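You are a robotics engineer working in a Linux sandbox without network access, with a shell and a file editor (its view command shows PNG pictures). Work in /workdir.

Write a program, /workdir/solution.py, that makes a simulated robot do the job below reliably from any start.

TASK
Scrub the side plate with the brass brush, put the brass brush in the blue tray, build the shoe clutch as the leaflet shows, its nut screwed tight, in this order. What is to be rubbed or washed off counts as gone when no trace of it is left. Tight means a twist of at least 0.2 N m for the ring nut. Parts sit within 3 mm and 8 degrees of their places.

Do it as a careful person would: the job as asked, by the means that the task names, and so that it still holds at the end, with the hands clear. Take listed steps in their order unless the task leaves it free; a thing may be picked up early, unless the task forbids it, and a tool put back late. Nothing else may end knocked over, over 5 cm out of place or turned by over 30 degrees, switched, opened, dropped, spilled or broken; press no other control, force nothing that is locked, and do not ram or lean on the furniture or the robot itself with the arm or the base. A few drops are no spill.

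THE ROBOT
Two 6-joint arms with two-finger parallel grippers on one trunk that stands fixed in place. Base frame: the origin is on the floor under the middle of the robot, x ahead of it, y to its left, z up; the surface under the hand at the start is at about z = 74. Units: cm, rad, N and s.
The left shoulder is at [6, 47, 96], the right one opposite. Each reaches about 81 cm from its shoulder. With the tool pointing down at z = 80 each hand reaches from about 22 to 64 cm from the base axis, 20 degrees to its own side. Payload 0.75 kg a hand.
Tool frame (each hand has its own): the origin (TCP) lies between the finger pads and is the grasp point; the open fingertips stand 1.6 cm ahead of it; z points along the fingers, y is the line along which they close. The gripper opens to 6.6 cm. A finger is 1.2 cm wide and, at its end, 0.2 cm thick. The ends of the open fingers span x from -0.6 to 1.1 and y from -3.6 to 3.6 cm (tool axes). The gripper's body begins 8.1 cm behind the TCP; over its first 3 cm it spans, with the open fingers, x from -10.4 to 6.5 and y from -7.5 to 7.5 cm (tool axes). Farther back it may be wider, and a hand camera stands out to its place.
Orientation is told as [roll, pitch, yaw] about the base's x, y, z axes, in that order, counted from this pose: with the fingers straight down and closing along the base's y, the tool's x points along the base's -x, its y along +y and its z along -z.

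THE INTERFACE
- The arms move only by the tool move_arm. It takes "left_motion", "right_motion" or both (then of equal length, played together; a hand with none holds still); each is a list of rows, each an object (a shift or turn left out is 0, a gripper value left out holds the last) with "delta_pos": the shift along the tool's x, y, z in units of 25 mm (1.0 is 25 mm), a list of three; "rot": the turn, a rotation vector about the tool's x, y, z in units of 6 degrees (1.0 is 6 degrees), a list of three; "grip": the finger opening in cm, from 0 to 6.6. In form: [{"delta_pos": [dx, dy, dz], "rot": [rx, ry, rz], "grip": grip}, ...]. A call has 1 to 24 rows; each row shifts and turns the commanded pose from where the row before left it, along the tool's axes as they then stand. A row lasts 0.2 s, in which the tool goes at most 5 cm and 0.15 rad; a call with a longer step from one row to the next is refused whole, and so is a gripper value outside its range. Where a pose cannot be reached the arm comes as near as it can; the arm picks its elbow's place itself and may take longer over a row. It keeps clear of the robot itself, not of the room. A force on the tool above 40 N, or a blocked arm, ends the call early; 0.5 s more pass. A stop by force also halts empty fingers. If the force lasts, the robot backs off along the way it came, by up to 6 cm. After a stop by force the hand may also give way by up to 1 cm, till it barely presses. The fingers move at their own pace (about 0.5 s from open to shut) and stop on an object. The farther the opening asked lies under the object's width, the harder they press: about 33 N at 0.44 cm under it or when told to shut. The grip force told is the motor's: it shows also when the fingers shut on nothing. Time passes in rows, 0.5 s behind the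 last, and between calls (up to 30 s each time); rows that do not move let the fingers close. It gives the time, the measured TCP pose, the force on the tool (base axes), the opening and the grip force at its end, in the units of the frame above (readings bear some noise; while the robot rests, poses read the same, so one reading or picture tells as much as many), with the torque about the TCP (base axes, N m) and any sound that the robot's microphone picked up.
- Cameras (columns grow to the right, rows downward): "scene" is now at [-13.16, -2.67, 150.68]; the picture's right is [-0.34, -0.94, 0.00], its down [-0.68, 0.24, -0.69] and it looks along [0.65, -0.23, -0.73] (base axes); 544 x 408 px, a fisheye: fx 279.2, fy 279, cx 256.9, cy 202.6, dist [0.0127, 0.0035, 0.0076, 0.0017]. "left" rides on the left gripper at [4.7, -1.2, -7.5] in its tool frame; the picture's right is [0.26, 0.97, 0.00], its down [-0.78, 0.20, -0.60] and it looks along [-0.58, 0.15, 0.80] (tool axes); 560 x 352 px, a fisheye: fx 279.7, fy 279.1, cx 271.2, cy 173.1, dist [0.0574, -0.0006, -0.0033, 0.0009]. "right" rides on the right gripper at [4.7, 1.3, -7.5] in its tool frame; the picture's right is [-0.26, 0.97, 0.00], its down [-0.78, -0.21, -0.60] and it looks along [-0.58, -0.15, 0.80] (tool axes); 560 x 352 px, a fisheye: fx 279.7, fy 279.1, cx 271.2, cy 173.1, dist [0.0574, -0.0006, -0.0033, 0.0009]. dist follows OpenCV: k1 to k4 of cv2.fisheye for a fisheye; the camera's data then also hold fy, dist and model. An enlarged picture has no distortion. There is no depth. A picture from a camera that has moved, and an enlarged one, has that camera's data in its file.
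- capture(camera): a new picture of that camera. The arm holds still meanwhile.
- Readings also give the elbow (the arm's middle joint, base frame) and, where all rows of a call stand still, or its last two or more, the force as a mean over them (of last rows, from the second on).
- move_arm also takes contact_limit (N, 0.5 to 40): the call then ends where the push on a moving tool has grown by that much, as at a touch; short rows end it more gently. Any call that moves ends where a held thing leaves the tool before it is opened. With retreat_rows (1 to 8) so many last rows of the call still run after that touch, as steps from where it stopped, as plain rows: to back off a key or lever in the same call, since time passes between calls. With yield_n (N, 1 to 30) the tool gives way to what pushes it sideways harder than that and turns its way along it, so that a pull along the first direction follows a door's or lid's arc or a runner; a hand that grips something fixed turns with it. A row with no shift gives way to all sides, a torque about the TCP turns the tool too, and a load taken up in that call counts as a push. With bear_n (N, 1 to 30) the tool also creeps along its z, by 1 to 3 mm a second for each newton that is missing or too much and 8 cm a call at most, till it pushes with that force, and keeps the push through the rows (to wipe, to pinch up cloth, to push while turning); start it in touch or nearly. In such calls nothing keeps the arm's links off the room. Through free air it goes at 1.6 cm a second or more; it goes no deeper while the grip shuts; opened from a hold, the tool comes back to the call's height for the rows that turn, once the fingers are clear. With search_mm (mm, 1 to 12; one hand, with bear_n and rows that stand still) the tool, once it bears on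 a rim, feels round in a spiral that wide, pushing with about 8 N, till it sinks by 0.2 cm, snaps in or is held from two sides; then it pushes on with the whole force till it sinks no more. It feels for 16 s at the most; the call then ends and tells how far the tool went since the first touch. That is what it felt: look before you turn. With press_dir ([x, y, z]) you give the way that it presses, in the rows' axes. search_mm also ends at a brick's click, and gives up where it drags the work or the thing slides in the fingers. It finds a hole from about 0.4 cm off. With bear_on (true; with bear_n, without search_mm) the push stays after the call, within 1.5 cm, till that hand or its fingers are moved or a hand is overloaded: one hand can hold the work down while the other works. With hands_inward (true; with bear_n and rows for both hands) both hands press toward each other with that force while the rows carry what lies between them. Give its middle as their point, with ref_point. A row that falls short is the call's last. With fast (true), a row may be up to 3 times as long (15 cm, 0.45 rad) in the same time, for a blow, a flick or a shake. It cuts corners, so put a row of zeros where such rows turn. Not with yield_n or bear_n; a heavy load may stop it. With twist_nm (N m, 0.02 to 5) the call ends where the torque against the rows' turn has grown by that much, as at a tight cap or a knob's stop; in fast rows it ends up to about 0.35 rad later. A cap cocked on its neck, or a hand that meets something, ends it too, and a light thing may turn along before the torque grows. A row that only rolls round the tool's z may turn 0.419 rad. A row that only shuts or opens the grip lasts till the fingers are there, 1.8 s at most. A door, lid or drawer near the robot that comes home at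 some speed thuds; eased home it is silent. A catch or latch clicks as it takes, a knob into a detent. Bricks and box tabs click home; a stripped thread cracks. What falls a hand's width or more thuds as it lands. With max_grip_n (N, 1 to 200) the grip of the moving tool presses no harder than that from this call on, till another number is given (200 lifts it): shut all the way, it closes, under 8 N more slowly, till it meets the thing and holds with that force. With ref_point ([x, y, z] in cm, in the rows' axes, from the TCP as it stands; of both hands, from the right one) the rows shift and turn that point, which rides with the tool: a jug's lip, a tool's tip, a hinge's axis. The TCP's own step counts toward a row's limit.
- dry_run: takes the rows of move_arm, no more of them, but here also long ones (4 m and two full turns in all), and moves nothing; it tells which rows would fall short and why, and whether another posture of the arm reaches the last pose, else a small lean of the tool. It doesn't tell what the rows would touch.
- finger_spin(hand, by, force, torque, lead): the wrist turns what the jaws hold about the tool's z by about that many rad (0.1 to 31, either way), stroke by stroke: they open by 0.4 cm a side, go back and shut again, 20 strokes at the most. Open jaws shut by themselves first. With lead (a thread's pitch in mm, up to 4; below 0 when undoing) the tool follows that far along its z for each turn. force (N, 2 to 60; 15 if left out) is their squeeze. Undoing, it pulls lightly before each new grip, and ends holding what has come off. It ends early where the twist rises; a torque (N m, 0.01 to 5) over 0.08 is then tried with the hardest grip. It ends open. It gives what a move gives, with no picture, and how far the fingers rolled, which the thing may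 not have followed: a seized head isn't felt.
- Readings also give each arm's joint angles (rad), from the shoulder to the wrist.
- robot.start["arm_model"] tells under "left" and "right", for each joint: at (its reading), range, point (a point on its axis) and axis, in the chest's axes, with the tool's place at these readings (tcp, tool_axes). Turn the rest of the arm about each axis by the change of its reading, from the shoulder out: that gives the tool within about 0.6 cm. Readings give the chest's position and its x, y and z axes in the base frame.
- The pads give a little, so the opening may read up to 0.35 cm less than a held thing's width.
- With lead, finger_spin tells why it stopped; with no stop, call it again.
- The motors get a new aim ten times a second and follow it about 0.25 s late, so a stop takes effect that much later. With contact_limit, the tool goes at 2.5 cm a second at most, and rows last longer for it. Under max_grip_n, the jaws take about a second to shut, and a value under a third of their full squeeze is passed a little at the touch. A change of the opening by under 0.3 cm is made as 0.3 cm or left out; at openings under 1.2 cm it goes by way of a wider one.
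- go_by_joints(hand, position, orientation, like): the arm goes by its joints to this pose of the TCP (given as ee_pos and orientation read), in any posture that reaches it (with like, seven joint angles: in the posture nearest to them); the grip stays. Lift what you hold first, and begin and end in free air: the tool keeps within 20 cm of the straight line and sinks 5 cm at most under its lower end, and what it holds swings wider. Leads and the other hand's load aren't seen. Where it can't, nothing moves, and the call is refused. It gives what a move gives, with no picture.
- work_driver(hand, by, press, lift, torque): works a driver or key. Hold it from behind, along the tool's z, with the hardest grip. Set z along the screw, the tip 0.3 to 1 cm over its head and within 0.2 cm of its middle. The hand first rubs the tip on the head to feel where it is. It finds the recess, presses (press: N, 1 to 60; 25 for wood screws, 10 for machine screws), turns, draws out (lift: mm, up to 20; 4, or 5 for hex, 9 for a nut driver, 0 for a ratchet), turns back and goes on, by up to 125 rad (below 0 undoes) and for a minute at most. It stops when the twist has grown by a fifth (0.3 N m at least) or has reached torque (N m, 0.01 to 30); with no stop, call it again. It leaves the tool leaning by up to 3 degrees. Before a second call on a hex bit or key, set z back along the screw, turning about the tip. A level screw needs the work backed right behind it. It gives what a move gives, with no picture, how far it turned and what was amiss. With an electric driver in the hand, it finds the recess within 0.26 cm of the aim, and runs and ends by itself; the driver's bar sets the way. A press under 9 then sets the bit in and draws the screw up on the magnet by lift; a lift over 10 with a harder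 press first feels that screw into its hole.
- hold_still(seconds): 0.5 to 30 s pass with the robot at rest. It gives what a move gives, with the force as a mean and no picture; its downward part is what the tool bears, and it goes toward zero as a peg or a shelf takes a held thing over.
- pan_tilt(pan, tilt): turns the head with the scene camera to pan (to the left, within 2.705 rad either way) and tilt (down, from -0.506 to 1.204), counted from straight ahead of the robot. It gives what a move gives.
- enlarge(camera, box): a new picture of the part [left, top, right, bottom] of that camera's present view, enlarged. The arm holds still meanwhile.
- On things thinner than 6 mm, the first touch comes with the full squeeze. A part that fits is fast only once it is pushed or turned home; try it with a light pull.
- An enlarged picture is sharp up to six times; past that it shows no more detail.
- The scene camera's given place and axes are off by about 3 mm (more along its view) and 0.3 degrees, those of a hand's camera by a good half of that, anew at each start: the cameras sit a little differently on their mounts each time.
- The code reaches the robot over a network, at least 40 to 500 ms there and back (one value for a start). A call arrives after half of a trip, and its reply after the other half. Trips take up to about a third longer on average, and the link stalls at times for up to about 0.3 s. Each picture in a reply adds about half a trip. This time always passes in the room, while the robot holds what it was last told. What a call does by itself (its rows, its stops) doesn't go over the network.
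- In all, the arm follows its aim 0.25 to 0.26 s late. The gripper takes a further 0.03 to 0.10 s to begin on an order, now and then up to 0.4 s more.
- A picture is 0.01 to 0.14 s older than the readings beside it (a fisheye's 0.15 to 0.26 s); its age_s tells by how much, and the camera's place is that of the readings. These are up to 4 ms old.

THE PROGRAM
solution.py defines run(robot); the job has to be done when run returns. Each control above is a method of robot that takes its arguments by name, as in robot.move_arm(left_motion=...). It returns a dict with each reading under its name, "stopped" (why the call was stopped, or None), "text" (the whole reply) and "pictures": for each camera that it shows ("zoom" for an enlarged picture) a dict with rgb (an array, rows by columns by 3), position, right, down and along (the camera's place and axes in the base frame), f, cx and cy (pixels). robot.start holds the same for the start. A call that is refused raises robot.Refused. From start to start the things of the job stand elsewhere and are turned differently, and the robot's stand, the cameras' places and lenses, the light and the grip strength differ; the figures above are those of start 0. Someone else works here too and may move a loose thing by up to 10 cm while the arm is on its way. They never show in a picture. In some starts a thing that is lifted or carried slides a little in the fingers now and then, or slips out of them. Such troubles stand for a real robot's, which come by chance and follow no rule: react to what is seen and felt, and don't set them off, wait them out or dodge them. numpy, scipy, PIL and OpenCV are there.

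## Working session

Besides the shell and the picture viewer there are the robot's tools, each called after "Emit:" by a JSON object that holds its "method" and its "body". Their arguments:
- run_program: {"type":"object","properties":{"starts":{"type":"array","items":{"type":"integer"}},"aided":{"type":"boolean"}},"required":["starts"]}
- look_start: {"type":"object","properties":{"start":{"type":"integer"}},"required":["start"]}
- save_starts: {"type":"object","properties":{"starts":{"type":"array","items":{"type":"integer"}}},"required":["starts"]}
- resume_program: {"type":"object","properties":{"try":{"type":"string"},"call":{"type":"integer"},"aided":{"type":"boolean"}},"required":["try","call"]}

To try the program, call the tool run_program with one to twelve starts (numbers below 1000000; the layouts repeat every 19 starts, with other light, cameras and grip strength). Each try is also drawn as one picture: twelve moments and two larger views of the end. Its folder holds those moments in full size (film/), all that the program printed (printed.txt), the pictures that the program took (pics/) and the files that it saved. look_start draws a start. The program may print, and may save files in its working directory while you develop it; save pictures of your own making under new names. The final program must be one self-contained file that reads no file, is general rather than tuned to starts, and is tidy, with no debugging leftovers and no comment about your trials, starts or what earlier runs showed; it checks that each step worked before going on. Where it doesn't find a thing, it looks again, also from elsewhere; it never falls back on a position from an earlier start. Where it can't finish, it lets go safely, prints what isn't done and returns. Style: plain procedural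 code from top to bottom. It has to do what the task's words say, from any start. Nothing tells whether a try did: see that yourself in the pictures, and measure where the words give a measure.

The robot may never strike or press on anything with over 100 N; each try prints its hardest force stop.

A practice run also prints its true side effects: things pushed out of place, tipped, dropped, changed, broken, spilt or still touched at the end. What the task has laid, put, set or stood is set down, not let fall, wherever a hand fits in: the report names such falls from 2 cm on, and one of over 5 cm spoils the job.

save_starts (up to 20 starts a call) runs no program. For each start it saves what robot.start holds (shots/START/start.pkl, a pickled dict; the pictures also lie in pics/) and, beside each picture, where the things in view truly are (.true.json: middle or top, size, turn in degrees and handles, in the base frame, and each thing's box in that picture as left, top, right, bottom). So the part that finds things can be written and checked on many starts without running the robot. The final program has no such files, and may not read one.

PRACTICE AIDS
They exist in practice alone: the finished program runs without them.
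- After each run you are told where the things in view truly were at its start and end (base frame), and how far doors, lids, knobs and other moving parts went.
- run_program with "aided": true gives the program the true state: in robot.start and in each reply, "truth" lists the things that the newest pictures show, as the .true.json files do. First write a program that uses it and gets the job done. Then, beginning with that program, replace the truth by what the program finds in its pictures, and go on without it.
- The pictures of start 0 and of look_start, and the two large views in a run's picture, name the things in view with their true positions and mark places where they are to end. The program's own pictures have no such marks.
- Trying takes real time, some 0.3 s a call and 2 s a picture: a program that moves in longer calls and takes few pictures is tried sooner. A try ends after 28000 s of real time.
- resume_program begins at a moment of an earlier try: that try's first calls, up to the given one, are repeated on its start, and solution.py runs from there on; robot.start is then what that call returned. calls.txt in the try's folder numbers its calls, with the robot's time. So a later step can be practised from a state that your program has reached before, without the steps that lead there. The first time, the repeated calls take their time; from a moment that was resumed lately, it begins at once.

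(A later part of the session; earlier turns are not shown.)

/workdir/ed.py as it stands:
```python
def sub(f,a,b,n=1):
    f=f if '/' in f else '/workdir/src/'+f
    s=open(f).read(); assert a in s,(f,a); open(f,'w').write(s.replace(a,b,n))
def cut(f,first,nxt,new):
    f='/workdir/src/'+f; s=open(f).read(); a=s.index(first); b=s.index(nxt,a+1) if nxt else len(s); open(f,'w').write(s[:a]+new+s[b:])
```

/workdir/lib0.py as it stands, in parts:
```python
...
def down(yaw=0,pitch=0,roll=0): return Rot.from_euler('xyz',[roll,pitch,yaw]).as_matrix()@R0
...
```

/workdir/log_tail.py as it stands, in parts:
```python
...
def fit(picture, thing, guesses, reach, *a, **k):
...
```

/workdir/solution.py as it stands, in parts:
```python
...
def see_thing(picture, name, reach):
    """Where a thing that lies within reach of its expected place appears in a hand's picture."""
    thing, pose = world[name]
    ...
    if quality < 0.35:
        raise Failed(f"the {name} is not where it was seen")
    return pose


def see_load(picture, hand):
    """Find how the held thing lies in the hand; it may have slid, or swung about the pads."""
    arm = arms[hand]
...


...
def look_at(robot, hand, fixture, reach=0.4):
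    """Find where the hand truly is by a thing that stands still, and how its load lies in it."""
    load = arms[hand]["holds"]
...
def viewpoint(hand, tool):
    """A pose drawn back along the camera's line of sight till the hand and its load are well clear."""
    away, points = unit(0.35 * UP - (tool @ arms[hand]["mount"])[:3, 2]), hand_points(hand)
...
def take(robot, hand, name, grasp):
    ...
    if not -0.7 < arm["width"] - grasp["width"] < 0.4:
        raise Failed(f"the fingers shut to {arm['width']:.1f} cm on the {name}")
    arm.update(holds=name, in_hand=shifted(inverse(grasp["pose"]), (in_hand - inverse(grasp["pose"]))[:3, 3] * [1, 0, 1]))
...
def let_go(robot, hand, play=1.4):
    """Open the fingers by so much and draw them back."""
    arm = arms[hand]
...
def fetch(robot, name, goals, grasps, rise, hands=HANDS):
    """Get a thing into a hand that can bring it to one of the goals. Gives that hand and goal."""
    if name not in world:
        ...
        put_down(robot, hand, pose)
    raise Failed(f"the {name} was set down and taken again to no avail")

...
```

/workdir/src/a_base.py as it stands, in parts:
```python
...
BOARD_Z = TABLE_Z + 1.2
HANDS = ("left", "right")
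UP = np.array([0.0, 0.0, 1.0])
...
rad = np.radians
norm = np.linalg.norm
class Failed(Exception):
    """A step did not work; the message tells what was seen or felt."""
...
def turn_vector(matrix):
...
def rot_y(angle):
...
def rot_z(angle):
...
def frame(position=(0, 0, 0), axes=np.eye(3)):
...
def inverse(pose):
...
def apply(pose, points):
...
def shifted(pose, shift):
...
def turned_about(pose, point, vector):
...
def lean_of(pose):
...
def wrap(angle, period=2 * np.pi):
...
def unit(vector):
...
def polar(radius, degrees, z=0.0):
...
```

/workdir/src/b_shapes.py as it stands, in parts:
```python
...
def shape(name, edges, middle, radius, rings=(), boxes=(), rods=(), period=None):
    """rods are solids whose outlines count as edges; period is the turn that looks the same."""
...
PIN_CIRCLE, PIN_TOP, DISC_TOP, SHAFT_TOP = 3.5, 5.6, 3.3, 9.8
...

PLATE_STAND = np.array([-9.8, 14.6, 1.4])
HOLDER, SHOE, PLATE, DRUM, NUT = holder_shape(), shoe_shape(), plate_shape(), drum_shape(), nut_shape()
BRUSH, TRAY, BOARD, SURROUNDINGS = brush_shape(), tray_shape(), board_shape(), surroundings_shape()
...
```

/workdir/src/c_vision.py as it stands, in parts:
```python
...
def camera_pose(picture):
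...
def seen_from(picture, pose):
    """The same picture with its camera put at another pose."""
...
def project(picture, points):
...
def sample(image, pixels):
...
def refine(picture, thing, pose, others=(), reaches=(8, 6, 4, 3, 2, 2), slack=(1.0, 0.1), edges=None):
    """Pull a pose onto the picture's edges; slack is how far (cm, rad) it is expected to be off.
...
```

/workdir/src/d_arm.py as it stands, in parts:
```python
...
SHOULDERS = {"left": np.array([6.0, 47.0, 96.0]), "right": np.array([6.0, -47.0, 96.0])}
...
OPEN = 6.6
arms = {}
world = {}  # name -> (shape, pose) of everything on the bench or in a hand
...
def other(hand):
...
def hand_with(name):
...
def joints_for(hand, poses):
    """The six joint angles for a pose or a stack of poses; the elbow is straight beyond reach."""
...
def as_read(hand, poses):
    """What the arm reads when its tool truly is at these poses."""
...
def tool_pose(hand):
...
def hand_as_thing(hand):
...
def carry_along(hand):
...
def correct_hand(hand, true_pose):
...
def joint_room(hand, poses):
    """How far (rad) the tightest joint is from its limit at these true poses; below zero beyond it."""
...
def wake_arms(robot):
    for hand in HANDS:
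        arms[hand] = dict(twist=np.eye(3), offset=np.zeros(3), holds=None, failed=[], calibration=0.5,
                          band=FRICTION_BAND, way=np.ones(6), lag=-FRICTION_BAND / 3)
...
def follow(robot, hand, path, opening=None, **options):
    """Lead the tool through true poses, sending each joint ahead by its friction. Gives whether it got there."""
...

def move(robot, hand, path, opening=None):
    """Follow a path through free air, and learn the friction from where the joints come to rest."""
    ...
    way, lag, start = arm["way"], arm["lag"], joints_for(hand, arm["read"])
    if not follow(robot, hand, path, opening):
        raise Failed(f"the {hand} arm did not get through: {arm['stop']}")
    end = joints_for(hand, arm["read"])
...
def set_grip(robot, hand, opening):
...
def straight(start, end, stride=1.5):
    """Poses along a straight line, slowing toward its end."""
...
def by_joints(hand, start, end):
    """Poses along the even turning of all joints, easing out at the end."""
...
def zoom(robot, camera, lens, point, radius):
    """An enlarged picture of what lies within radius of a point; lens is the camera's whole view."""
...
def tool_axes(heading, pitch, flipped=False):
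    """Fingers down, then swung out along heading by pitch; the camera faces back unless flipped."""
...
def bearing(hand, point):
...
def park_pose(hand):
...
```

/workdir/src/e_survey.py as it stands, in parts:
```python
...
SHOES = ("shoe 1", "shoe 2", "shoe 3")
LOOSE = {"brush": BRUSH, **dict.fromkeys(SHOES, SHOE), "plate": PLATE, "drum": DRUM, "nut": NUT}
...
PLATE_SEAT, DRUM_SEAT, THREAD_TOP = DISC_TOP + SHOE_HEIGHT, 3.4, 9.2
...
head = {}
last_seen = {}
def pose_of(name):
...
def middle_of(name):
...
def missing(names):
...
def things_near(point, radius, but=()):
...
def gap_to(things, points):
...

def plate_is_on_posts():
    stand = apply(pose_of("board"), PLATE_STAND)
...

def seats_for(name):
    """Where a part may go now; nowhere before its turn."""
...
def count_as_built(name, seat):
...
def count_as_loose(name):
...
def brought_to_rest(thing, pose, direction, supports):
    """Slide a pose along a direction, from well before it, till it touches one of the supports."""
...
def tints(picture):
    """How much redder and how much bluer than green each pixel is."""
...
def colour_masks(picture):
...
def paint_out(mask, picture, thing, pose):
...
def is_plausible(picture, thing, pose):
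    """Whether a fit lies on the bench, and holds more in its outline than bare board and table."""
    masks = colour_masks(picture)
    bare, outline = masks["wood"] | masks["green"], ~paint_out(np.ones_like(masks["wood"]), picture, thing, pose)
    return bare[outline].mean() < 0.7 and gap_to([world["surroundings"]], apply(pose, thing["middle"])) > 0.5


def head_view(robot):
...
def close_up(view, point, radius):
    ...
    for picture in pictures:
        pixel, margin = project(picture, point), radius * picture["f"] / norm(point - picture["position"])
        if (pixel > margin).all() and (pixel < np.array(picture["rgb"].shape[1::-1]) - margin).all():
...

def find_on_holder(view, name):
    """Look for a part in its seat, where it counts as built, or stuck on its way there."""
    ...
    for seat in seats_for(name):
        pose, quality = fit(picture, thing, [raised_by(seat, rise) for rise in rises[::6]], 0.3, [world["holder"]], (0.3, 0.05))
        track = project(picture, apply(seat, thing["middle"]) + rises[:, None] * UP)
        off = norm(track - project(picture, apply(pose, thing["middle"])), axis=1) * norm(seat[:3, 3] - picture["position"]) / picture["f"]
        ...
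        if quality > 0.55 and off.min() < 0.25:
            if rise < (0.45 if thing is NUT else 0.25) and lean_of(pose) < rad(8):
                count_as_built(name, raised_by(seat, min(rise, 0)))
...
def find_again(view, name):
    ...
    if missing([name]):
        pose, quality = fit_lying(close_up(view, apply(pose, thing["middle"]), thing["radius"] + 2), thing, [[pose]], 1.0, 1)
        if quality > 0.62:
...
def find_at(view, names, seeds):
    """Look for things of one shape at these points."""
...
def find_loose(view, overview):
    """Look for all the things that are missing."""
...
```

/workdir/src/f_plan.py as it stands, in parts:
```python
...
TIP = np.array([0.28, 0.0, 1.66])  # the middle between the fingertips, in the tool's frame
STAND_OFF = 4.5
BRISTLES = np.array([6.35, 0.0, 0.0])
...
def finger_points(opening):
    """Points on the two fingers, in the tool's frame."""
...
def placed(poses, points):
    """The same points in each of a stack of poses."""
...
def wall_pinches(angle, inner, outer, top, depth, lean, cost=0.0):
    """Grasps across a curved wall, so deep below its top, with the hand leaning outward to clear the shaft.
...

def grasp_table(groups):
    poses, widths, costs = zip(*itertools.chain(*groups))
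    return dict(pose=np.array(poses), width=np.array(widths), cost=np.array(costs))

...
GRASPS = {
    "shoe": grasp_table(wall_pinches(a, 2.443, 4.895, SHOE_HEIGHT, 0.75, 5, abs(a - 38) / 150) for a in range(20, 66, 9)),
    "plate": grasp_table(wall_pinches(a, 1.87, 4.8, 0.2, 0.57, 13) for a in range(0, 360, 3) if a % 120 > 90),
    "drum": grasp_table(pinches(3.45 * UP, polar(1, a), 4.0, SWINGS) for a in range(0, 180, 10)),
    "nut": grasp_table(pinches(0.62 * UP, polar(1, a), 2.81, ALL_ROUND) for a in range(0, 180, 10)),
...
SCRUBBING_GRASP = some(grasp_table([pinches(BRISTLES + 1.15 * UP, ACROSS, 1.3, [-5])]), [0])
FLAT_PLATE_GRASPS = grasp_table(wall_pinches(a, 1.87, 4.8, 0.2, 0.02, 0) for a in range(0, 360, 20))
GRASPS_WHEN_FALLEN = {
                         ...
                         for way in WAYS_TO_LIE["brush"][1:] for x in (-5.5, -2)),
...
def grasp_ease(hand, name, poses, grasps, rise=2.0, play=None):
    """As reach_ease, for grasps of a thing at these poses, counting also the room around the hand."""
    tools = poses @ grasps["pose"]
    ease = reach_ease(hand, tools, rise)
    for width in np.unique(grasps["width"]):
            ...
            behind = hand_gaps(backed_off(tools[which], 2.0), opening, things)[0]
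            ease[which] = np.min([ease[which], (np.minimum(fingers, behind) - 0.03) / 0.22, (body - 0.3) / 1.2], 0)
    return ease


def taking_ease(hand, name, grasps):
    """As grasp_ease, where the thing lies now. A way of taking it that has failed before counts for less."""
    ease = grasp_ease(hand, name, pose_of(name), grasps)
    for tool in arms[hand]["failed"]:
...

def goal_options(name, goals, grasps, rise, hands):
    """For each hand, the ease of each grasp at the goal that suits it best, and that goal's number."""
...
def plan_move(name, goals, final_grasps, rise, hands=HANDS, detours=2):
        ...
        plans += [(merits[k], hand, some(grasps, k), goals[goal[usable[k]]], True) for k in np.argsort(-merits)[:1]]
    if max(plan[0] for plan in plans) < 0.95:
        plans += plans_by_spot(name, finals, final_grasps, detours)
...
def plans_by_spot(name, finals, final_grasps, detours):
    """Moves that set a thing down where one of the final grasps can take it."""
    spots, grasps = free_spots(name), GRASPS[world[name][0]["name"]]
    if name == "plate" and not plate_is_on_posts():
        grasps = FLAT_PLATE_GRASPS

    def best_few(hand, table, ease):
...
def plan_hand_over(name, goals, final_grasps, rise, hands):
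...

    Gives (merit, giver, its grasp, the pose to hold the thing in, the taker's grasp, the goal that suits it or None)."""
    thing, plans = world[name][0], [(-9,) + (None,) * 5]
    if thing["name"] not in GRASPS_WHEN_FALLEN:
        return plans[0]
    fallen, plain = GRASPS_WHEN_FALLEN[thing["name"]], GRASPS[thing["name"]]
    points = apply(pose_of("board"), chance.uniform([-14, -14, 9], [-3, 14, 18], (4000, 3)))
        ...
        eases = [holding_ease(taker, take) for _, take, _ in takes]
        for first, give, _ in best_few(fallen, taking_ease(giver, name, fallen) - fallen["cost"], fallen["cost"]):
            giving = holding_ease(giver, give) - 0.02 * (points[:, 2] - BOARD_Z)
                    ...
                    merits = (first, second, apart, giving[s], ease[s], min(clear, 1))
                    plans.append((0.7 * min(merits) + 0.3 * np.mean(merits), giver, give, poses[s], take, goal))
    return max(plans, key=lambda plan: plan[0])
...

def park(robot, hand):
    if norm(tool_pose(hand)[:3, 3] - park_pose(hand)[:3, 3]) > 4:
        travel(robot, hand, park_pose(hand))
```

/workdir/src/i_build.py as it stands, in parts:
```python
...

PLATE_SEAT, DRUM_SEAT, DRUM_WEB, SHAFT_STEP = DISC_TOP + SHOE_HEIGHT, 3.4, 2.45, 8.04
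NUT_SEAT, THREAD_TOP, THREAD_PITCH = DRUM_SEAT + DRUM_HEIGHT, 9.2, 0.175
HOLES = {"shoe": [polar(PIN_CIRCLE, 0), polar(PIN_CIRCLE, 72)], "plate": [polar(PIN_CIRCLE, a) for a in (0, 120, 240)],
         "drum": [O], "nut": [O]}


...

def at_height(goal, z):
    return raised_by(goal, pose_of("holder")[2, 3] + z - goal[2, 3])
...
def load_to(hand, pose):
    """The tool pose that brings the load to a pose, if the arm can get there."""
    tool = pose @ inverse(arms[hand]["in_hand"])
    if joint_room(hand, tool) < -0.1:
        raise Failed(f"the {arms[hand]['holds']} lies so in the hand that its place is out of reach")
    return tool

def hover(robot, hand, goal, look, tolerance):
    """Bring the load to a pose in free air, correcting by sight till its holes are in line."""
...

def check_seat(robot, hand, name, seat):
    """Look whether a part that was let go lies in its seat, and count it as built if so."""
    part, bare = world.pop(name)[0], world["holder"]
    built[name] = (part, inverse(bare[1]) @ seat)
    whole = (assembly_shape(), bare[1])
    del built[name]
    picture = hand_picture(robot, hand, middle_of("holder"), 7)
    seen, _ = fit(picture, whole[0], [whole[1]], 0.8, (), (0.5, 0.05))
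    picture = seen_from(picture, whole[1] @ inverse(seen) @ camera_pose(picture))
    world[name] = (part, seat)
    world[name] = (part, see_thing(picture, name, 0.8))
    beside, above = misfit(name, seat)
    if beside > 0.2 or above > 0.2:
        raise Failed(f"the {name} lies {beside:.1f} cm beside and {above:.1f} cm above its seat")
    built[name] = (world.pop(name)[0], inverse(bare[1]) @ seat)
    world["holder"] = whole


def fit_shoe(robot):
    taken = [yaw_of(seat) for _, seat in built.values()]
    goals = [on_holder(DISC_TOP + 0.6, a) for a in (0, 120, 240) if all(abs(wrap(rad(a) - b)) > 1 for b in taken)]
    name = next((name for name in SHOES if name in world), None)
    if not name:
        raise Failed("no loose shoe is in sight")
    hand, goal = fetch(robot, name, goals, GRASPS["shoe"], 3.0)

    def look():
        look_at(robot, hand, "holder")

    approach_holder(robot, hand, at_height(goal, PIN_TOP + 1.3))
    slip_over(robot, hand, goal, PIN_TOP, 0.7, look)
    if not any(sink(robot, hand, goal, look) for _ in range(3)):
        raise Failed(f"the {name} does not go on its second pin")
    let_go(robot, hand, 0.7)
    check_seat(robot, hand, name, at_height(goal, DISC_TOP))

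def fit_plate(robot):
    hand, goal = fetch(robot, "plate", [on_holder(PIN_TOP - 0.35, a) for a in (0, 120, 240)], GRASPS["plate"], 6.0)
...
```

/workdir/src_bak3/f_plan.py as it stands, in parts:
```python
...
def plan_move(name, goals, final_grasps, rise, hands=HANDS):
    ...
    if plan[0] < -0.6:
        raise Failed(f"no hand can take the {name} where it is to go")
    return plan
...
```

```bash
cd /workdir && cat > t.py <<'E'
from ed import *
cut('e_survey.py','def plate_is_on_posts','def seats_for','')
sub('f_plan.py','''def grasp_table(groups):
    poses, widths, costs = zip(*itertools.chain(*groups))
    return dict(pose=np.array(poses), width=np.array(widths), cost=np.array(costs))''','''def grasp_table(groups, dip=0.0):
    """With a dip, the fingertips go so much farther down before they shut, to bear on what the thing lies on."""
    poses, widths, costs = zip(*itertools.chain(*groups))
    return dict(pose=np.array(poses), width=np.array(widths), cost=np.array(costs), dip=np.full(len(costs), dip))''')
sub('f_plan.py','''grasp_table(wall_pinches(a, 1.87, 4.8, 0.2, 0.02, 0) for a in range(0, 360, 20))''','''grasp_table([wall_pinches(a, 1.87, 4.8, 0.2, 0.02, 0) for a in range(0, 360, 20)], 0.6)''')
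sub('f_plan.py','''    if max(plan[0] for plan in plans) < 0.95:''','''    if max(plan[0] for plan in plans) < (0.0 if name == "plate" else 0.95):''')
sub('f_plan.py','''    spots, grasps = free_spots(name), GRASPS[world[name][0]["name"]]
    if name == "plate" and not plate_is_on_posts():
        grasps = FLAT_PLATE_GRASPS
''','''    spots, grasps = free_spots(name), FLAT_PLATE_GRASPS if name == "plate" else GRASPS[world[name][0]["name"]]
''')
E
python3 t.py
cat > src/g_hands.py <<'E'
# ---------------------------------------------------------------- looking, taking and putting down

CLEAR_ENOUGH = {"shoe": 0.55, "nut": 0.5, "plate": 0.45, "drum": 0.45, "holder": 0.42, "brush": 0.42, "tray": 0.35}


def hand_mask(picture, clouds):
    mask = np.zeros(picture["rgb"].shape[:2], np.uint8)
    for points in clouds:
        cv2.fillConvexPoly(mask, cv2.convexHull(np.round(project(picture, points)).astype(np.int32)), 1)
    return cv2.dilate(mask, np.ones((9, 9)))


def hand_picture(robot, hand, point, radius):
    arm, tool = arms[hand], tool_pose(hand)
    picture = zoom(robot, hand, seen_from(arm["lens"], tool @ arm["mount"]), point, radius)
    picture["mask"] = hand_mask(picture, apply(tool, finger_points(arm["width"])))
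    return picture


def orange_only(picture):
    """A picture that shows nothing but the outline of what is orange."""
    red, blue = tints(picture)
    level = 40 + 160 * np.clip((red - 0.32) / 0.16, 0, 1) * np.clip((-blue - 0.12) / 0.15, 0, 1)
    return dict({key: value for key, value in picture.items() if isinstance(key, str)}, rgb=np.dstack([level] * 3))


def see_thing(picture, hand, name, reach):
    """Where a thing that lies within reach of its expected place appears in a hand's picture."""
    (thing, pose), middle = world[name], middle_of(name)
    others = things_near(middle, thing["radius"], but=[name, "board", "surroundings"]) + [hand_as_thing(other(hand))]
    nearer = unit(picture["position"] - middle) * min(reach / 2, 1.2)
    best = fit(picture, thing, [shifted(pose, k * nearer) for k in ((-1, 0, 1) if reach > 1 else (0,))], reach, others)
    if best[1] < 0.6 or thing is BRUSH and reach > 1:
        turns = [O, *np.eye(3) * rad(6), *np.eye(3) * rad(-6)]
        guesses = [shifted(turned_about(pose, middle, vector), k * nearer) for vector in turns for k in (-1, 0, 1)]
        fits = [best, fit(picture, thing, guesses, reach + 1.2, others, keep=6)]
        if thing is BRUSH:
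            outline, _ = fit(orange_only(picture), thing, guesses, reach + 1.2, others, keep=6)
            fits.append(refine(picture, thing, outline, others, (4, 3, 2, 2), (0.5, 0.05)))
        best = max(fits, key=lambda found: found[1] - 0.05 * abs(apply(found[0], thing["middle"]) - middle)[2])
    if best[1] < CLEAR_ENOUGH[thing["name"]]:
        raise Failed(f"the {name} is not where it was seen")
    return best[0]


def has_lost_load(hand):
    return arms[hand]["width"] < 0.6


def see_load(picture, hand):
    """Find how the held thing lies in the hand; it may have slid, or swung about the pads."""
    arm = arms[hand]
    if has_lost_load(hand):
        raise Failed(f"the {arm['holds']} has slipped out of the {hand} hand")
    thing, view = world[arm["holds"]][0], seen_from(picture, arm["mount"])
    slack = (0.3, 0.1, 0.3, 0.02, 0.25, 0.03) if thing is BRUSH else (0.4, 0.2, 0.4, 0.1, 0.25, 0.15)
    best = fit(view, thing, [arm["in_hand"]], 0.4, (), slack)
    if best[1] < 0.6:
        guesses = [turned_about(arm["in_hand"], TIP, rad([0, swing, spin]))
                   for swing in range(-36, 37, 9) for spin in ((0,) if thing is BRUSH else (-10, 0, 10))]
        best = max(best, fit(view, thing, guesses, 1.0, (), slack, 5), key=lambda found: found[1] - 0.05 * (found is not best))
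    if best[1] < 0.35:
        raise Failed(f"the {arm['holds']} is not clear to see in the {hand} hand")
    arm["in_hand"] = best[0]
    carry_along(hand)


def look_at_load(robot, hand):
    name = arms[hand]["holds"]
    point = (middle_of(name) + apply(tool_pose(hand), TIP)) / 2
    see_load(hand_picture(robot, hand, point, world[name][0]["radius"] + 1.5), hand)


def look_at(robot, hand, fixture, reach=0.4):
    """Find where the hand truly is by a thing that stands still, and how its load lies in it."""
    load = arms[hand]["holds"]
    picture = hand_picture(robot, hand, (middle_of(fixture) + middle_of(load or fixture)) / 2, 9)
    if load:
        see_load(picture, hand)
    correct_hand(hand, pose_of(fixture) @ inverse(see_thing(picture, hand, fixture, reach)) @ tool_pose(hand))


def viewpoint(hand, tool):
    """A pose drawn back along the camera's line of sight till the hand and its load are well clear."""
    away, points = unit(0.35 * UP - (tool @ arms[hand]["mount"])[:3, 2]), hand_points(hand)
    things = things_near(tool[:3, 3], 25, but=[arms[hand]["holds"]])
    poses = [shifted(tool, distance * away) for distance in range(3, 13)]
    return next((pose for pose in poses if gap_to(things, apply(pose, points)).min() > 2), poses[-1])


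def go(robot, hand, tool, opening=None):
    move(robot, hand, straight(tool_pose(hand), tool), opening)


def load_to(hand, pose):
    """The tool pose that brings the load to a pose, if the arm can get there."""
    tool = pose @ inverse(arms[hand]["in_hand"])
    if joint_room(hand, tool) < -0.1:
        raise Failed(f"the {arms[hand]['holds']} lies so in the hand that its place is out of reach")
    return tool


def close_on(robot, hand, name, grasp):
    """Bring the fingers around a thing by sight, and shut them on it."""
    arm, thing = arms[hand], world[name][0]

    def look(reach):
        point = (middle_of(name) + apply(pose_of(name) @ grasp["pose"], TIP)) / 2
        seen = see_thing(hand_picture(robot, hand, point, thing["radius"] + reach + 1), hand, name, reach)
        if hand_with(name):
            correct_hand(hand, pose_of(name) @ inverse(seen) @ tool_pose(hand))
        else:
            too_high = apply(seen, thing["middle"])[2] - middle_of(name)[2]
            if abs(too_high + 0.0 - arm["offset"][2]) > 2.2:
                raise Failed(f"the {name} is not where it was seen")
            world[name] = (thing, raised_by(seen, -too_high))
            correct_hand(hand, raised_by(tool_pose(hand), -too_high))
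        return pose_of(name) @ grasp["pose"]

    arm["failed"].append(pose_of(name) @ grasp["pose"])
    travel(robot, hand, backed_off(pose_of(name) @ grasp["pose"], STAND_OFF), opening_for(grasp["width"]))
    go(robot, hand, backed_off(look(2.5), 2.2))
    tool = look(0.7)
    for _ in range(3):
        follow(robot, hand, straight(tool_pose(hand), tool))
        tool = look(0.5)
        beside, above = norm((tool_pose(hand) - tool)[:2, 3]), (tool_pose(hand) - tool)[2, 3]
        if beside < 0.3 and -0.25 < above < 0.1:
            break
    if norm((tool_pose(hand) - tool)[:3, 3]) > 0.9:
        raise Failed(f"the fingers do not get around the {name}")
    in_hand, expected = inverse(tool_pose(hand)) @ pose_of(name), inverse(grasp["pose"])
    if grasp["dip"]:
        follow(robot, hand, straight(tool_pose(hand), shifted(tool, -grasp["dip"] * pose_of(name)[:3, 2]), 0.3))
    set_grip(robot, hand, 0)
    if not -0.7 < arm["width"] - grasp["width"] < 0.4:
        raise Failed(f"the fingers shut to {arm['width']:.1f} cm on the {name}")
    arm.update(holds=name, in_hand=shifted(expected, (in_hand - expected)[:3, 3] * [1, 0, 1]))


def lift_clear(robot, hand):
    """Lift the load straight up, and off the pins or the shaft if it is on them."""
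    thing, pose = world[arms[hand]["holds"]]
    rise, tool = 2.5, tool_pose(hand)
    if norm((pose - pose_of("holder"))[:2, 3]) < 2.5:
        top = pose_of("holder")[2, 3] + (PIN_TOP if thing is SHOE else SHAFT_TOP)
        rise = max(1.0, top + 1.2 - apply(pose, thing["skin"])[:, 2].min())
    move(robot, hand, [raised_by(tool, height) for height in (0.2, 0.5, *np.linspace(0.9, rise, int(rise / 0.8) + 1))])


def take(robot, hand, name, grasp):
    park(robot, other(hand))
    close_on(robot, hand, name, grasp)
    lift_clear(robot, hand)
    look_at_load(robot, hand)
    arms[hand]["failed"].pop()


def let_go(robot, hand, play=1.4):
    """Open the fingers by so much and draw them back."""
    arm = arms[hand]
    arm["holds"] = None
    set_grip(robot, hand, arm["width"] + play)
    away = [raised_by(backed_off(tool_pose(hand), back), 0.5) for back in (3.5, 2.0, 0.5)]
    follow(robot, hand, straight(tool_pose(hand), next((pose for pose in away if joint_room(hand, pose) > -0.1), away[-1])))


def put_down(robot, hand, pose):
    """Set the load down in a pose, aiming lower till the soft arm shows that it rests."""
    arm = arms[hand]
    travel(robot, hand, raised_by(pose, 2.5) @ inverse(arm["in_hand"]))
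    with contextlib.suppress(Failed):
        look_at_load(robot, hand)
    go(robot, hand, raised_by(pose, 1.2) @ inverse(arm["in_hand"]))
    for depth in (0.5, 1.1):
        aim = raised_by(pose, -depth) @ inverse(arm["in_hand"])
        if not follow(robot, hand, straight(tool_pose(hand), aim, 0.5)) or (tool_pose(hand) - aim)[2, 3] > 0.25:
            break
    if has_lost_load(hand):
        raise Failed(f"the {arm['holds']} has slipped out of the {hand} hand")
    world[arm["holds"]] = (world[arm["holds"]][0], pose)
    let_go(robot, hand)


def set_aside(robot, hand):
    """Put the load on a free spot, or else on the bare board with the fingers pointing down."""
    arm, name = arms[hand], arms[hand]["holds"]
    thing, spots = world[name][0], free_spots(name)
    grasp = grasp_table([[(inverse(arm["in_hand"]), arm["width"], 0.0)]])
    way = 0.01 * norm(spots[:, :3, 3] - (pose_of(name)[:3, 3] + apply(pose_of("board"), [-8, 0, 0])) / 2, axis=1)
    best = np.argsort(way - reach_ease(hand, spots @ grasp["pose"][0], 3.0))[:40]
    merit, spot = max(((grasp_ease(hand, name, spots[s], grasp)[0] - way[s], s) for s in best), default=(-9, None))
    if merit > -0.5:
        return put_down(robot, hand, spots[spot])
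    others = things_near(O, np.inf, but=[name, "board"]) + [(dict(BOARD, boxes=BOARD["boxes"][2:]), pose_of("board"))]
    points = apply(pose_of("board"), list(itertools.product(range(-12, 5, 2), range(-20, 21, 2), [1.0])))
    poses = np.array([frame(point, tool_axes(bearing(hand, point), 0)) for point in points]) @ arm["in_hand"]
    skins = placed(poses, thing["skin"])
    room = np.minimum(gap_to(others, skins).min(1) / 2, joint_room(hand, poses @ inverse(arm["in_hand"])) / 0.2)
    put_down(robot, hand, raised_by(poses[room.argmax()], BOARD_Z - skins[room.argmax(), :, 2].min()))


def free_hand(robot, hand):
    """Set down what a hand still holds, or open it, and park it."""
    arm = arms[hand]
    if arm["holds"] and not has_lost_load(hand):
        lift_clear(robot, hand)
        set_aside(robot, hand)
    elif arm["holds"] or arm["shut"]:
        let_go(robot, hand)
    park(robot, hand)


def hand_over(robot, name, giver, give, pose, take_grasp):
    take(robot, giver, name, give)
    travel(robot, giver, load_to(giver, pose))
    look_at_load(robot, giver)
    close_on(robot, other(giver), name, take_grasp)
    arms[other(giver)]["failed"].pop()
    let_go(robot, giver)
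    park(robot, giver)
    look_at_load(robot, other(giver))


def look_from_hand(robot, hand, point, pitch):
    """Look over the bench from above with a hand's camera, for what the head cannot see."""
    park(robot, other(hand))
    tool = frame(axes=tool_axes(bearing(hand, point), pitch))
    camera = tool @ arms[hand]["mount"]
    travel(robot, hand, raised(hand, shifted(tool, point - 36 * camera[:3, 2] - camera[:3, 3]), 92), OPEN)
    view = (lambda place, radius: hand_picture(robot, hand, place, radius)), []
    overview = view[0](point, 40)
    with contextlib.suppress(Failed):
        correct_hand(hand, pose_of("holder") @ inverse(see_thing(overview, hand, "holder", 3.5)) @ tool_pose(hand))
        overview = seen_from(overview, tool_pose(hand) @ arms[hand]["mount"])
    return view, overview


def search_for(robot, name):
    """Look again for a thing that the survey has missed: on the holder, where it was last, and from the hands."""
    view = head_view(robot)
    find_on_holder(view, name)
    centres = [middle_of("holder") + UP] + ([apply(last_seen[name], LOOSE[name]["middle"])] if name in last_seen else [])
    for centre in centres:
        if missing([name]) and name != "brush":
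            centre[2] = BOARD_Z + (5 if norm((centre - middle_of("holder"))[:2]) < 5 else 1)
            find_at(view, [name], [centre] + [centre + polar(3.5, a) for a in range(0, 360, 60)])
    for (x, y), hand in itertools.product(((9, 0), (9, 20), (-8, 12)), HANDS):
        if missing([name]):
            side = np.sign(SHOULDERS[hand][1])
            find_loose(*look_from_hand(robot, hand, apply(pose_of("board"), [x, side * y, 1]), rad(5)))
    if missing([name]):
        raise Failed(f"the {name} is nowhere to be seen")


def fetch(robot, name, goals, grasps, rise, hands=HANDS):
    """Get a thing into a hand that can bring it to one of the goals. Gives that hand and goal."""
    for _ in range(4):
        merit, hand, grasp, pose, is_goal = plan_move(name, goals, grasps, rise, hands)
        over, giver, *moves, goal = plan_hand_over(name, goals, grasps, rise, hands) if merit < 0 else [-9, None, None]
        if max(merit, over) < -0.7:
            raise Failed(f"no hand can take the {name} where it is to go")
        if merit >= over:
            take(robot, hand, name, grasp)
            if is_goal:
                return hand, pose
            put_down(robot, hand, pose)
        else:
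            hand_over(robot, name, giver, *moves)
            if goal is not None:
                return other(giver), goal
            set_aside(robot, other(giver))
    raise Failed(f"the {name} was set down and taken again to no avail")


E
sed -i 's/abs(too_high + 0.0 - arm\["offset"\]\[2\])/abs(too_high - arm["offset"][2])/' src/g_hands.py
```

```text
(no output)
```

```bash
cd /workdir && cat > t.py <<'E'
from ed import *
# arms
sub('d_arm.py','holds=None, failed=[], calibration=0.5,','holds=None, tried=[], stop="", calibration=0.5,')
sub('d_arm.py','''def move(robot, hand, path, opening=None):''','''def has_lost_load(hand):
    return bool(arms[hand]["holds"]) and (arms[hand]["width"] < 0.6 or "left the tool" in arms[hand]["stop"])


def check_load(hand):
    if has_lost_load(hand):
        raise Failed(f"the {arms[hand]['holds']} has slipped out of the {hand} hand")


def move(robot, hand, path, opening=None):''')
sub('d_arm.py','''    if not follow(robot, hand, path, opening):
        raise''','''    got_there = follow(robot, hand, path, opening)
    check_load(hand)
    if not got_there:
        raise''')
# survey
sub('e_survey.py','''    """Whether a fit lies on the bench, and holds more in its outline than bare board and table."""
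    masks = colour_masks(picture)
    bare, outline = masks["wood"] | masks["green"], ~paint_out(np.ones_like(masks["wood"]), picture, thing, pose)
    return bare[outline].mean() < 0.7 and gap_to([world["surroundings"]], apply(pose, thing["middle"])) > 0.5
''','''    """Whether a fit lies on the bench, is no shoe that is known, and holds more in its outline than bare bench."""
    masks, middle = colour_masks(picture), apply(pose, thing["middle"])
    bare, outline = masks["wood"] | masks["green"], ~paint_out(np.ones_like(masks["wood"]), picture, thing, pose)
    return bare[outline].mean() < 0.7 and gap_to(things_near(middle, 0) if thing is SHOE else [world["surroundings"]], middle) > 0.2
''')
sub('e_survey.py','''def find_on_holder(view, name):''','''def spun(thing, pose):
    """A pose; for the plate, whose turn only its small holes show, all its turns."""
    return [pose @ frame(axes=rot_z(rad(yaw))) for yaw in (range(-60, 60, 15) if thing is PLATE else [0])]


def find_on_holder(view, name):''')
sub('e_survey.py','''        pose, quality = fit(picture, thing, [raised_by(seat, rise) for rise in rises[::6]], 0.3, [world["holder"]], (0.3, 0.05))
''','''        guesses = [raised_by(pose, rise) for rise in rises[::6] for pose in spun(thing, seat)]
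        pose, quality = fit(picture, thing, guesses, 0.3, [world["holder"]], (0.3, 0.05), 5)
''')
sub('e_survey.py','''and lean_of(pose) < rad(8):''','''and norm(turn_vector(inverse(seat) @ pose)) < rad(8):''')
sub('e_survey.py','''thing, [[pose]], 1.0, 1)''','''thing, [spun(thing, pose)], 1.0, 3)''')
# planning
cut('f_plan.py','def taking_ease','def goal_options','')
s=open('src/f_plan.py').read()
s=s.replace('taking_ease(hand, name, grasps)','grasp_ease(hand, name, pose_of(name), grasps)').replace('taking_ease(giver, name, fallen)','grasp_ease(giver, name, pose_of(name), fallen)')
open('src/f_plan.py','w').write(s)
sub('f_plan.py','''    """As reach_ease, for grasps of a thing at these poses, counting also the room around the hand."""''','''    """As reach_ease, for grasps of a thing at these poses, counting also the room around the hand.

    A pose of the tool that has been tried in vain counts for less."""''')
sub('f_plan.py','''(body - 0.3) / 1.2], 0)
    return ease''','''(body - 0.3) / 1.2], 0)
    for tried in arms[hand]["tried"]:
        change = inverse(tried) @ tools
        ease[(ease > 0) & (norm(change[:, :3, 3], axis=1) < 2.5) & (np.trace(change, axis1=1, axis2=2) > 3.85)] *= 0.65
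    return ease''')
sub('f_plan.py','''    Gives (merit, giver, its grasp, the pose to hold the thing in, the taker's grasp, the goal that suits it or None)."""
    thing, plans = world[name][0], [(-9,) + (None,) * 5]
    if thing["name"] not in GRASPS_WHEN_FALLEN:
        return plans[0]
''','''    Gives (merit, (giver, its grasp, the pose to hold the thing in, the taker's grasp), the goal for that or None)."""
    thing, plans = world[name][0], [(-9, None, None)]
''')
sub('f_plan.py','giver, give, poses[s], take, goal))','(giver, give, poses[s], take), goal))')
# hands
cut('g_hands.py','def has_lost_load','def see_load','')
sub('g_hands.py','''    arm = arms[hand]
    if has_lost_load(hand):
        raise Failed(f"the {arm['holds']} has slipped out of the {hand} hand")
''','''    check_load(hand)
    arm = arms[hand]
''')
sub('g_hands.py','''    if has_lost_load(hand):
        raise Failed(f"the {arm['holds']} has slipped out of the {hand} hand")
''','''    check_load(hand)
''')
sub('g_hands.py','arm["failed"].append','arm["tried"].append')
sub('g_hands.py','''    arms[hand]["failed"].pop()
''','')
sub('g_hands.py','''    arms[other(giver)]["failed"].pop()
''','')
sub('g_hands.py','arm.update(holds=name, in_hand=shifted(expected,','arm.update(holds=name, taken_at=tool, in_hand=shifted(expected,')
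cut('g_hands.py','def set_aside','def hand_over','''def set_aside(robot, hand):
    """Put the load upright on a free spot, or else back where it was taken."""
    arm, name = arms[hand], arms[hand]["holds"]
    spots, grasp = free_spots(name), grasp_table([[(inverse(arm["in_hand"]), arm["width"], 0.0)]])
    way = 0.01 * norm(spots[:, :3, 3] - (pose_of(name)[:3, 3] + apply(pose_of("board"), [-8, 0, 0])) / 2, axis=1)
    best = np.argsort(way - reach_ease(hand, spots @ grasp["pose"][0], 3.0))[:60]
    merit, spot = max((grasp_ease(hand, name, spots[s], grasp)[0] - way[s], s) for s in best)
    back = brought_to_rest(world[name][0], arm["taken_at"] @ arm["in_hand"], -UP, things_near(O, np.inf, but=[name]))
    put_down(robot, hand, spots[spot] if merit > -0.5 else back)


def free_hand(robot, hand):
    """After a trouble, set down what a hand still holds, or else open it and draw it back."""
    if arms[hand]["holds"] and not has_lost_load(hand):
        lift_clear(robot, hand)
        set_aside(robot, hand)
    elif arms[hand]["holds"] or not is_parked(hand):
        let_go(robot, hand, 0.8)


''')
sub('f_plan.py','''def park(robot, hand):
    if norm(tool_pose(hand)[:3, 3] - park_pose(hand)[:3, 3]) > 4:
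''','''def is_parked(hand):
    return norm(tool_pose(hand)[:3, 3] - park_pose(hand)[:3, 3]) < 4


def park(robot, hand):
    if not is_parked(hand):
''')
cut('g_hands.py','def fetch',None,'''def fetch(robot, name, goals, grasps, rise, hands=HANDS):
    """Get a thing into a hand that can bring it to one of the goals. Gives that hand and goal."""
    for _ in range(4):
        merit, hand, grasp, pose, is_goal = plan_move(name, goals, grasps, rise, hands)
        if merit < -0.1 and world[name][0]["name"] in GRASPS_WHEN_FALLEN:
            other_merit, moves, goal = plan_hand_over(name, goals, grasps, rise, hands)
            if other_merit > max(merit, -0.3):
                hand = hand_over(robot, name, *moves)
                if goal is not None:
                    return hand, goal
                set_aside(robot, hand)
                continue
        if merit < -0.7:
            raise Failed(f"no hand can take the {name} where it is to go")
        take(robot, hand, name, grasp)
        if is_goal:
            arms[hand]["tried"].append(pose @ grasp["pose"])
            return hand, pose
        put_down(robot, hand, pose)
    raise Failed(f"the {name} was set down and taken again to no avail")


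''')
sub('g_hands.py','''def hand_over(robot, name, giver, give, pose, take_grasp):
''','''def hand_over(robot, name, giver, give, pose, take_grasp):
    """Pass a thing from hand to hand in the air. Gives the hand that has it."""
''')
sub('g_hands.py','''    look_at_load(robot, other(giver))
''','''    look_at_load(robot, other(giver))
    return other(giver)
''')
sub('g_hands.py','''def search_for(robot, name):
    """Look again for a thing that the survey has missed: on the holder, where it was last, and from the hands."""
    view = head_view(robot)
''','''def search_for(robot, name):
    """If the survey has missed a thing, look again: on the holder, where it was last, and from the hands."""
    if not missing([name]):
        return
    view = head_view(robot)
''')
E
python3 t.py
cat > src/h_scrub.py <<'E'
# ---------------------------------------------------------------- scrubbing

SECTORS = np.arange(30, 390, 60)
scrubbing = dict(owed=np.full(len(SECTORS), 2), radii=[4.0, 3.9, 3.5, 4.2, 3.7, 4.0, 3.4], rust_tint=None)
done = set()


def brush_on_plate(azimuth, yaw, rise, side=0.0):
    """The bristles on the plate's ring at an azimuth; with the same yaw, the handle lies across the centre."""
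    axes = rot_z(rad(yaw))
    point = pose_of("plate")[:3, 3] + polar(scrubbing["radii"][0], azimuth, 0.2 + rise) + polar(side, azimuth + 90)
    return frame(point - axes @ BRISTLES, axes)


def plate_face(robot):
    """Points of the plate's face as the head sees them, with their tint (red against blue) and brightness in %."""
    picture = zoom(robot, "scene", head["lens"], middle_of("plate"), 7)
    pose, quality = fit(picture, PLATE, spun(PLATE, pose_of("plate")), 1.5, (), (0.5, 0.5, 0.1, 0.02, 0.02, 0.1))
    if quality < CLEAR_ENOUGH["plate"] or lean_of(pose) > rad(5):
        raise Failed("the plate does not lie as it did")
    world["plate"] = (PLATE, pose)
    grid = np.array(list(itertools.product(np.arange(-4.6, 4.7, 0.1), np.arange(-4.6, 4.7, 0.1), [0.2])))
    from_holes = norm(grid[:, None, :2] - np.array(HOLES["plate"])[:, :2], axis=2).min(1)
    points = apply(pose, grid[(np.abs(norm(grid, axis=1) - 3.35) < 1.15) & (from_holes > 0.8)])
    logs = 100 * np.log(cv2.GaussianBlur(picture["rgb"].astype(np.float32), (0, 0), 2.5) + 1)
    colours = sample(logs, project(picture, points)[None])[0]
    return points - pose[:3, 3], colours[:, 0] - colours[:, 2], colours.mean(1)


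def rusty_sectors(robot):
    """Which sectors of the plate show rust: browner than bare steel, or darker than their surroundings."""
    points, tint, brightness = plate_face(robot)
    x, y = points[:, :2].T
    terms, keep = np.c_[np.ones(len(x)), x, y, x * x, x * y, y * y], np.ones(len(x), bool)
    for _ in range(4):
        shade = brightness - terms @ np.linalg.lstsq(terms[keep], brightness[keep], rcond=None)[0]
        keep = shade > -2
    rusty = (tint > min(scrubbing["rust_tint"] - 15, np.percentile(tint, 10) + 3)) | (shade < -4)
    off = np.abs(wrap(np.degrees(np.arctan2(y, x))[rusty] - SECTORS[:, None], 360))
    return (off < 36).sum(1) >= 15


def scrub_sector(robot, hand, azimuth, yaw):
    """Feel for the plate with the bristles and rub to and fro along its ring."""
    def tool(rise, side=0.0):
        return brush_on_plate(azimuth, yaw, rise, side) @ inverse(arms[hand]["in_hand"])

    move(robot, hand, by_joints(hand, tool_pose(hand), tool(1.2)))
    look_at(robot, hand, "plate", 0.8)
    for depth in (0.45, 0.85, 1.25):
        follow(robot, hand, straight(tool_pose(hand), tool(-depth), 0.6))
        touch = (tool_pose(hand) - tool(0))[2, 3]
        if touch + depth > 0.3:
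            break
    check_load(hand)
    rubbed = follow(robot, hand, [tool(touch - 0.4, side) for side in 2.4 * np.sin(np.pi / 3 * np.arange(1, 25))])
    check_load(hand)
    go(robot, hand, raised_by(tool_pose(hand), 1.5))
    return rubbed


def scrub_plate(robot):
    """Scrub sector by sector, round after round, till each has had a further pass after it looked clean."""
    for name in ("plate", "brush"):
        search_for(robot, name)
    if lean_of(pose_of("plate")) > rad(5):
        return put_down(robot, *fetch(robot, "plate", free_spots("plate"), FLAT_PLATE_GRASPS, 3.0))
    if scrubbing["rust_tint"] is None:
        scrubbing["rust_tint"] = np.median(plate_face(robot)[1])
    goals = [brush_on_plate(a, a, 0.5) for a in range(0, 360, 30)]
    hand, _ = fetch(robot, "brush", goals, SCRUBBING_GRASP, 3.0, [min(HANDS, key=lambda h: norm(SHOULDERS[h] - middle_of("plate")))])
    owed, radii = scrubbing["owed"], scrubbing["radii"]

    def tool(azimuth, yaw, rise):
        return brush_on_plate(azimuth, yaw, rise) @ inverse(arms[hand]["in_hand"])

    neutral = min(range(0, 360, 3), key=lambda a: abs(joints_for(hand, as_read(hand, tool(a, a, 0)))[5]))
    angles = wrap(SECTORS - neutral, 360)
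    while owed.any() and len(radii) > 1:
        for count, k in enumerate([k for k in np.argsort(angles) if owed[k]]):
            azimuth, yaw = neutral + angles[k], neutral + np.clip(angles[k], -158, 158)
            if not count:
                travel(robot, hand, tool(azimuth, yaw, 3.0))
                look_at(robot, hand, "plate", 2.5)
            owed[k] -= scrub_sector(robot, hand, azimuth, yaw)
        travel(robot, hand, shifted(tool(neutral, neutral, 5.0), [-4, 16 * np.sign(SHOULDERS[hand][1]), 0]))
        owed[rusty_sectors(robot)] = 2
        radii.pop(0)
    done.add("scrubbing")


def brush_is_in_tray():
    """Whether the brush was laid in the tray and has not been seen elsewhere since."""
    if "brush laid" not in done or "brush" not in world:
        return "brush laid" in done
    x, y, z = apply(inverse(pose_of("tray")) @ pose_of("brush"), [(-8.5, 0, 1.7), (8.5, 0, 1.7)]).T
    return not hand_with("brush") and np.abs(x).max() < 11 and np.abs(y).max() < 3.6 and z.max() < 4


def stow_brush(robot):
    search_for(robot, "brush")
    goals = [pose_of("tray") @ frame((0, 0, 0.45), rot_z(rad(a)) @ rot_y(rad(-3))) for a in (0, 180)]
    hand = hand_with("brush")
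    if hand:
        goal = max(goals, key=lambda goal: joint_room(hand, goal @ inverse(arms[hand]["in_hand"])))
    else:
        hand, goal = fetch(robot, "brush", goals, GRASPS["brush"], 4.0)
    travel(robot, hand, load_to(hand, raised_by(goal, 4)))
    look_at(robot, hand, "tray", 2.0)
    put_down(robot, hand, goal)
    done.add("brush laid")


E
python3 - <<'E'
import sys; sys.path.insert(0,'/workdir')
from ed import *
cut('i_build.py','PLATE_SEAT, DRUM_SEAT, DRUM_WEB','def at_height','''DRUM_WEB, SHAFT_STEP, THREAD_PITCH, TIGHT = 2.45, 8.04, 0.175, 0.25


''')
sub('b_shapes.py','''PLATE_STAND = ''','''HOLES = {"shoe": [polar(PIN_CIRCLE, 0), polar(PIN_CIRCLE, 72)], "plate": [polar(PIN_CIRCLE, a) for a in (0, 120, 240)],
         "drum": [O], "nut": [O]}
PLATE_STAND = ''')
cut('i_build.py','def load_to','def hover','')
cut('i_build.py','def check_seat','def fit_plate','''def check_seat(robot, hand, name, seat):
    """Look whether a part that was let go lies in its seat, and count it as built if so."""
    count_as_built(name, seat)
    picture = hand_picture(robot, hand, middle_of("holder"), 7)
    seen, _ = fit(picture, *world["holder"][:1], [pose_of("holder")], 0.8, (), (0.5, 0.05))
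    count_as_loose(name)
    picture = seen_from(picture, pose_of("holder") @ inverse(seen) @ camera_pose(picture))
    world[name] = (LOOSE[name], see_thing(picture, hand, name, 0.8))
    beside, above = misfit(name, seat)
    if beside > 0.2 or above > 0.2:
        raise Failed(f"the {name} lies {beside:.1f} cm beside and {above:.1f} cm above its seat")
    count_as_built(name, seat)


def fit_shoe(robot):
    loose = [name for name in SHOES if name in world]
    name = min(loose, key=lambda name: norm(middle_of(name) - middle_of("holder"))) if loose else missing(SHOES)[0]
    search_for(robot, name)
    if name in built:
        return
    hand, goal = fetch(robot, name, [raised_by(seat, 0.6) for seat in seats_for(name)], GRASPS["shoe"], 3.0)

    def look():
        look_at(robot, hand, "holder")

    approach_holder(robot, hand, at_height(goal, PIN_TOP + 1.3))
    slip_over(robot, hand, goal, PIN_TOP, 0.7, look)
    if not any(sink(robot, hand, goal, look) for _ in range(3)):
        raise Failed(f"the {name} does not go on its second pin")
    let_go(robot, hand, 0.7)
    check_seat(robot, hand, name, at_height(goal, DISC_TOP))


''')
E
grep -n "def fit_plate" -A12 src/i_build.py
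```

```text
88:def fit_plate(robot):
89-    hand, goal = fetch(robot, "plate", [on_holder(PIN_TOP - 0.35, a) for a in (0, 120, 240)], GRASPS["plate"], 6.0)
90-
91-    def look():
92-        look_at(robot, hand, "holder")
93-
94-    approach_holder(robot, hand, at_height(goal, SHAFT_TOP + 1.0))
95-    hover(robot, hand, at_height(goal, SHAFT_TOP + 0.5), look, 0.3)
96-    go(robot, hand, load_to(hand, at_height(goal, PIN_TOP + 1.5)))
97-    look()
98-    slip_over(robot, hand, goal, PIN_TOP, 0.55, look)
99-    let_go(robot, hand, 0.7)
100-    check_seat(robot, hand, "plate", at_height(goal, PLATE_SEAT))
```

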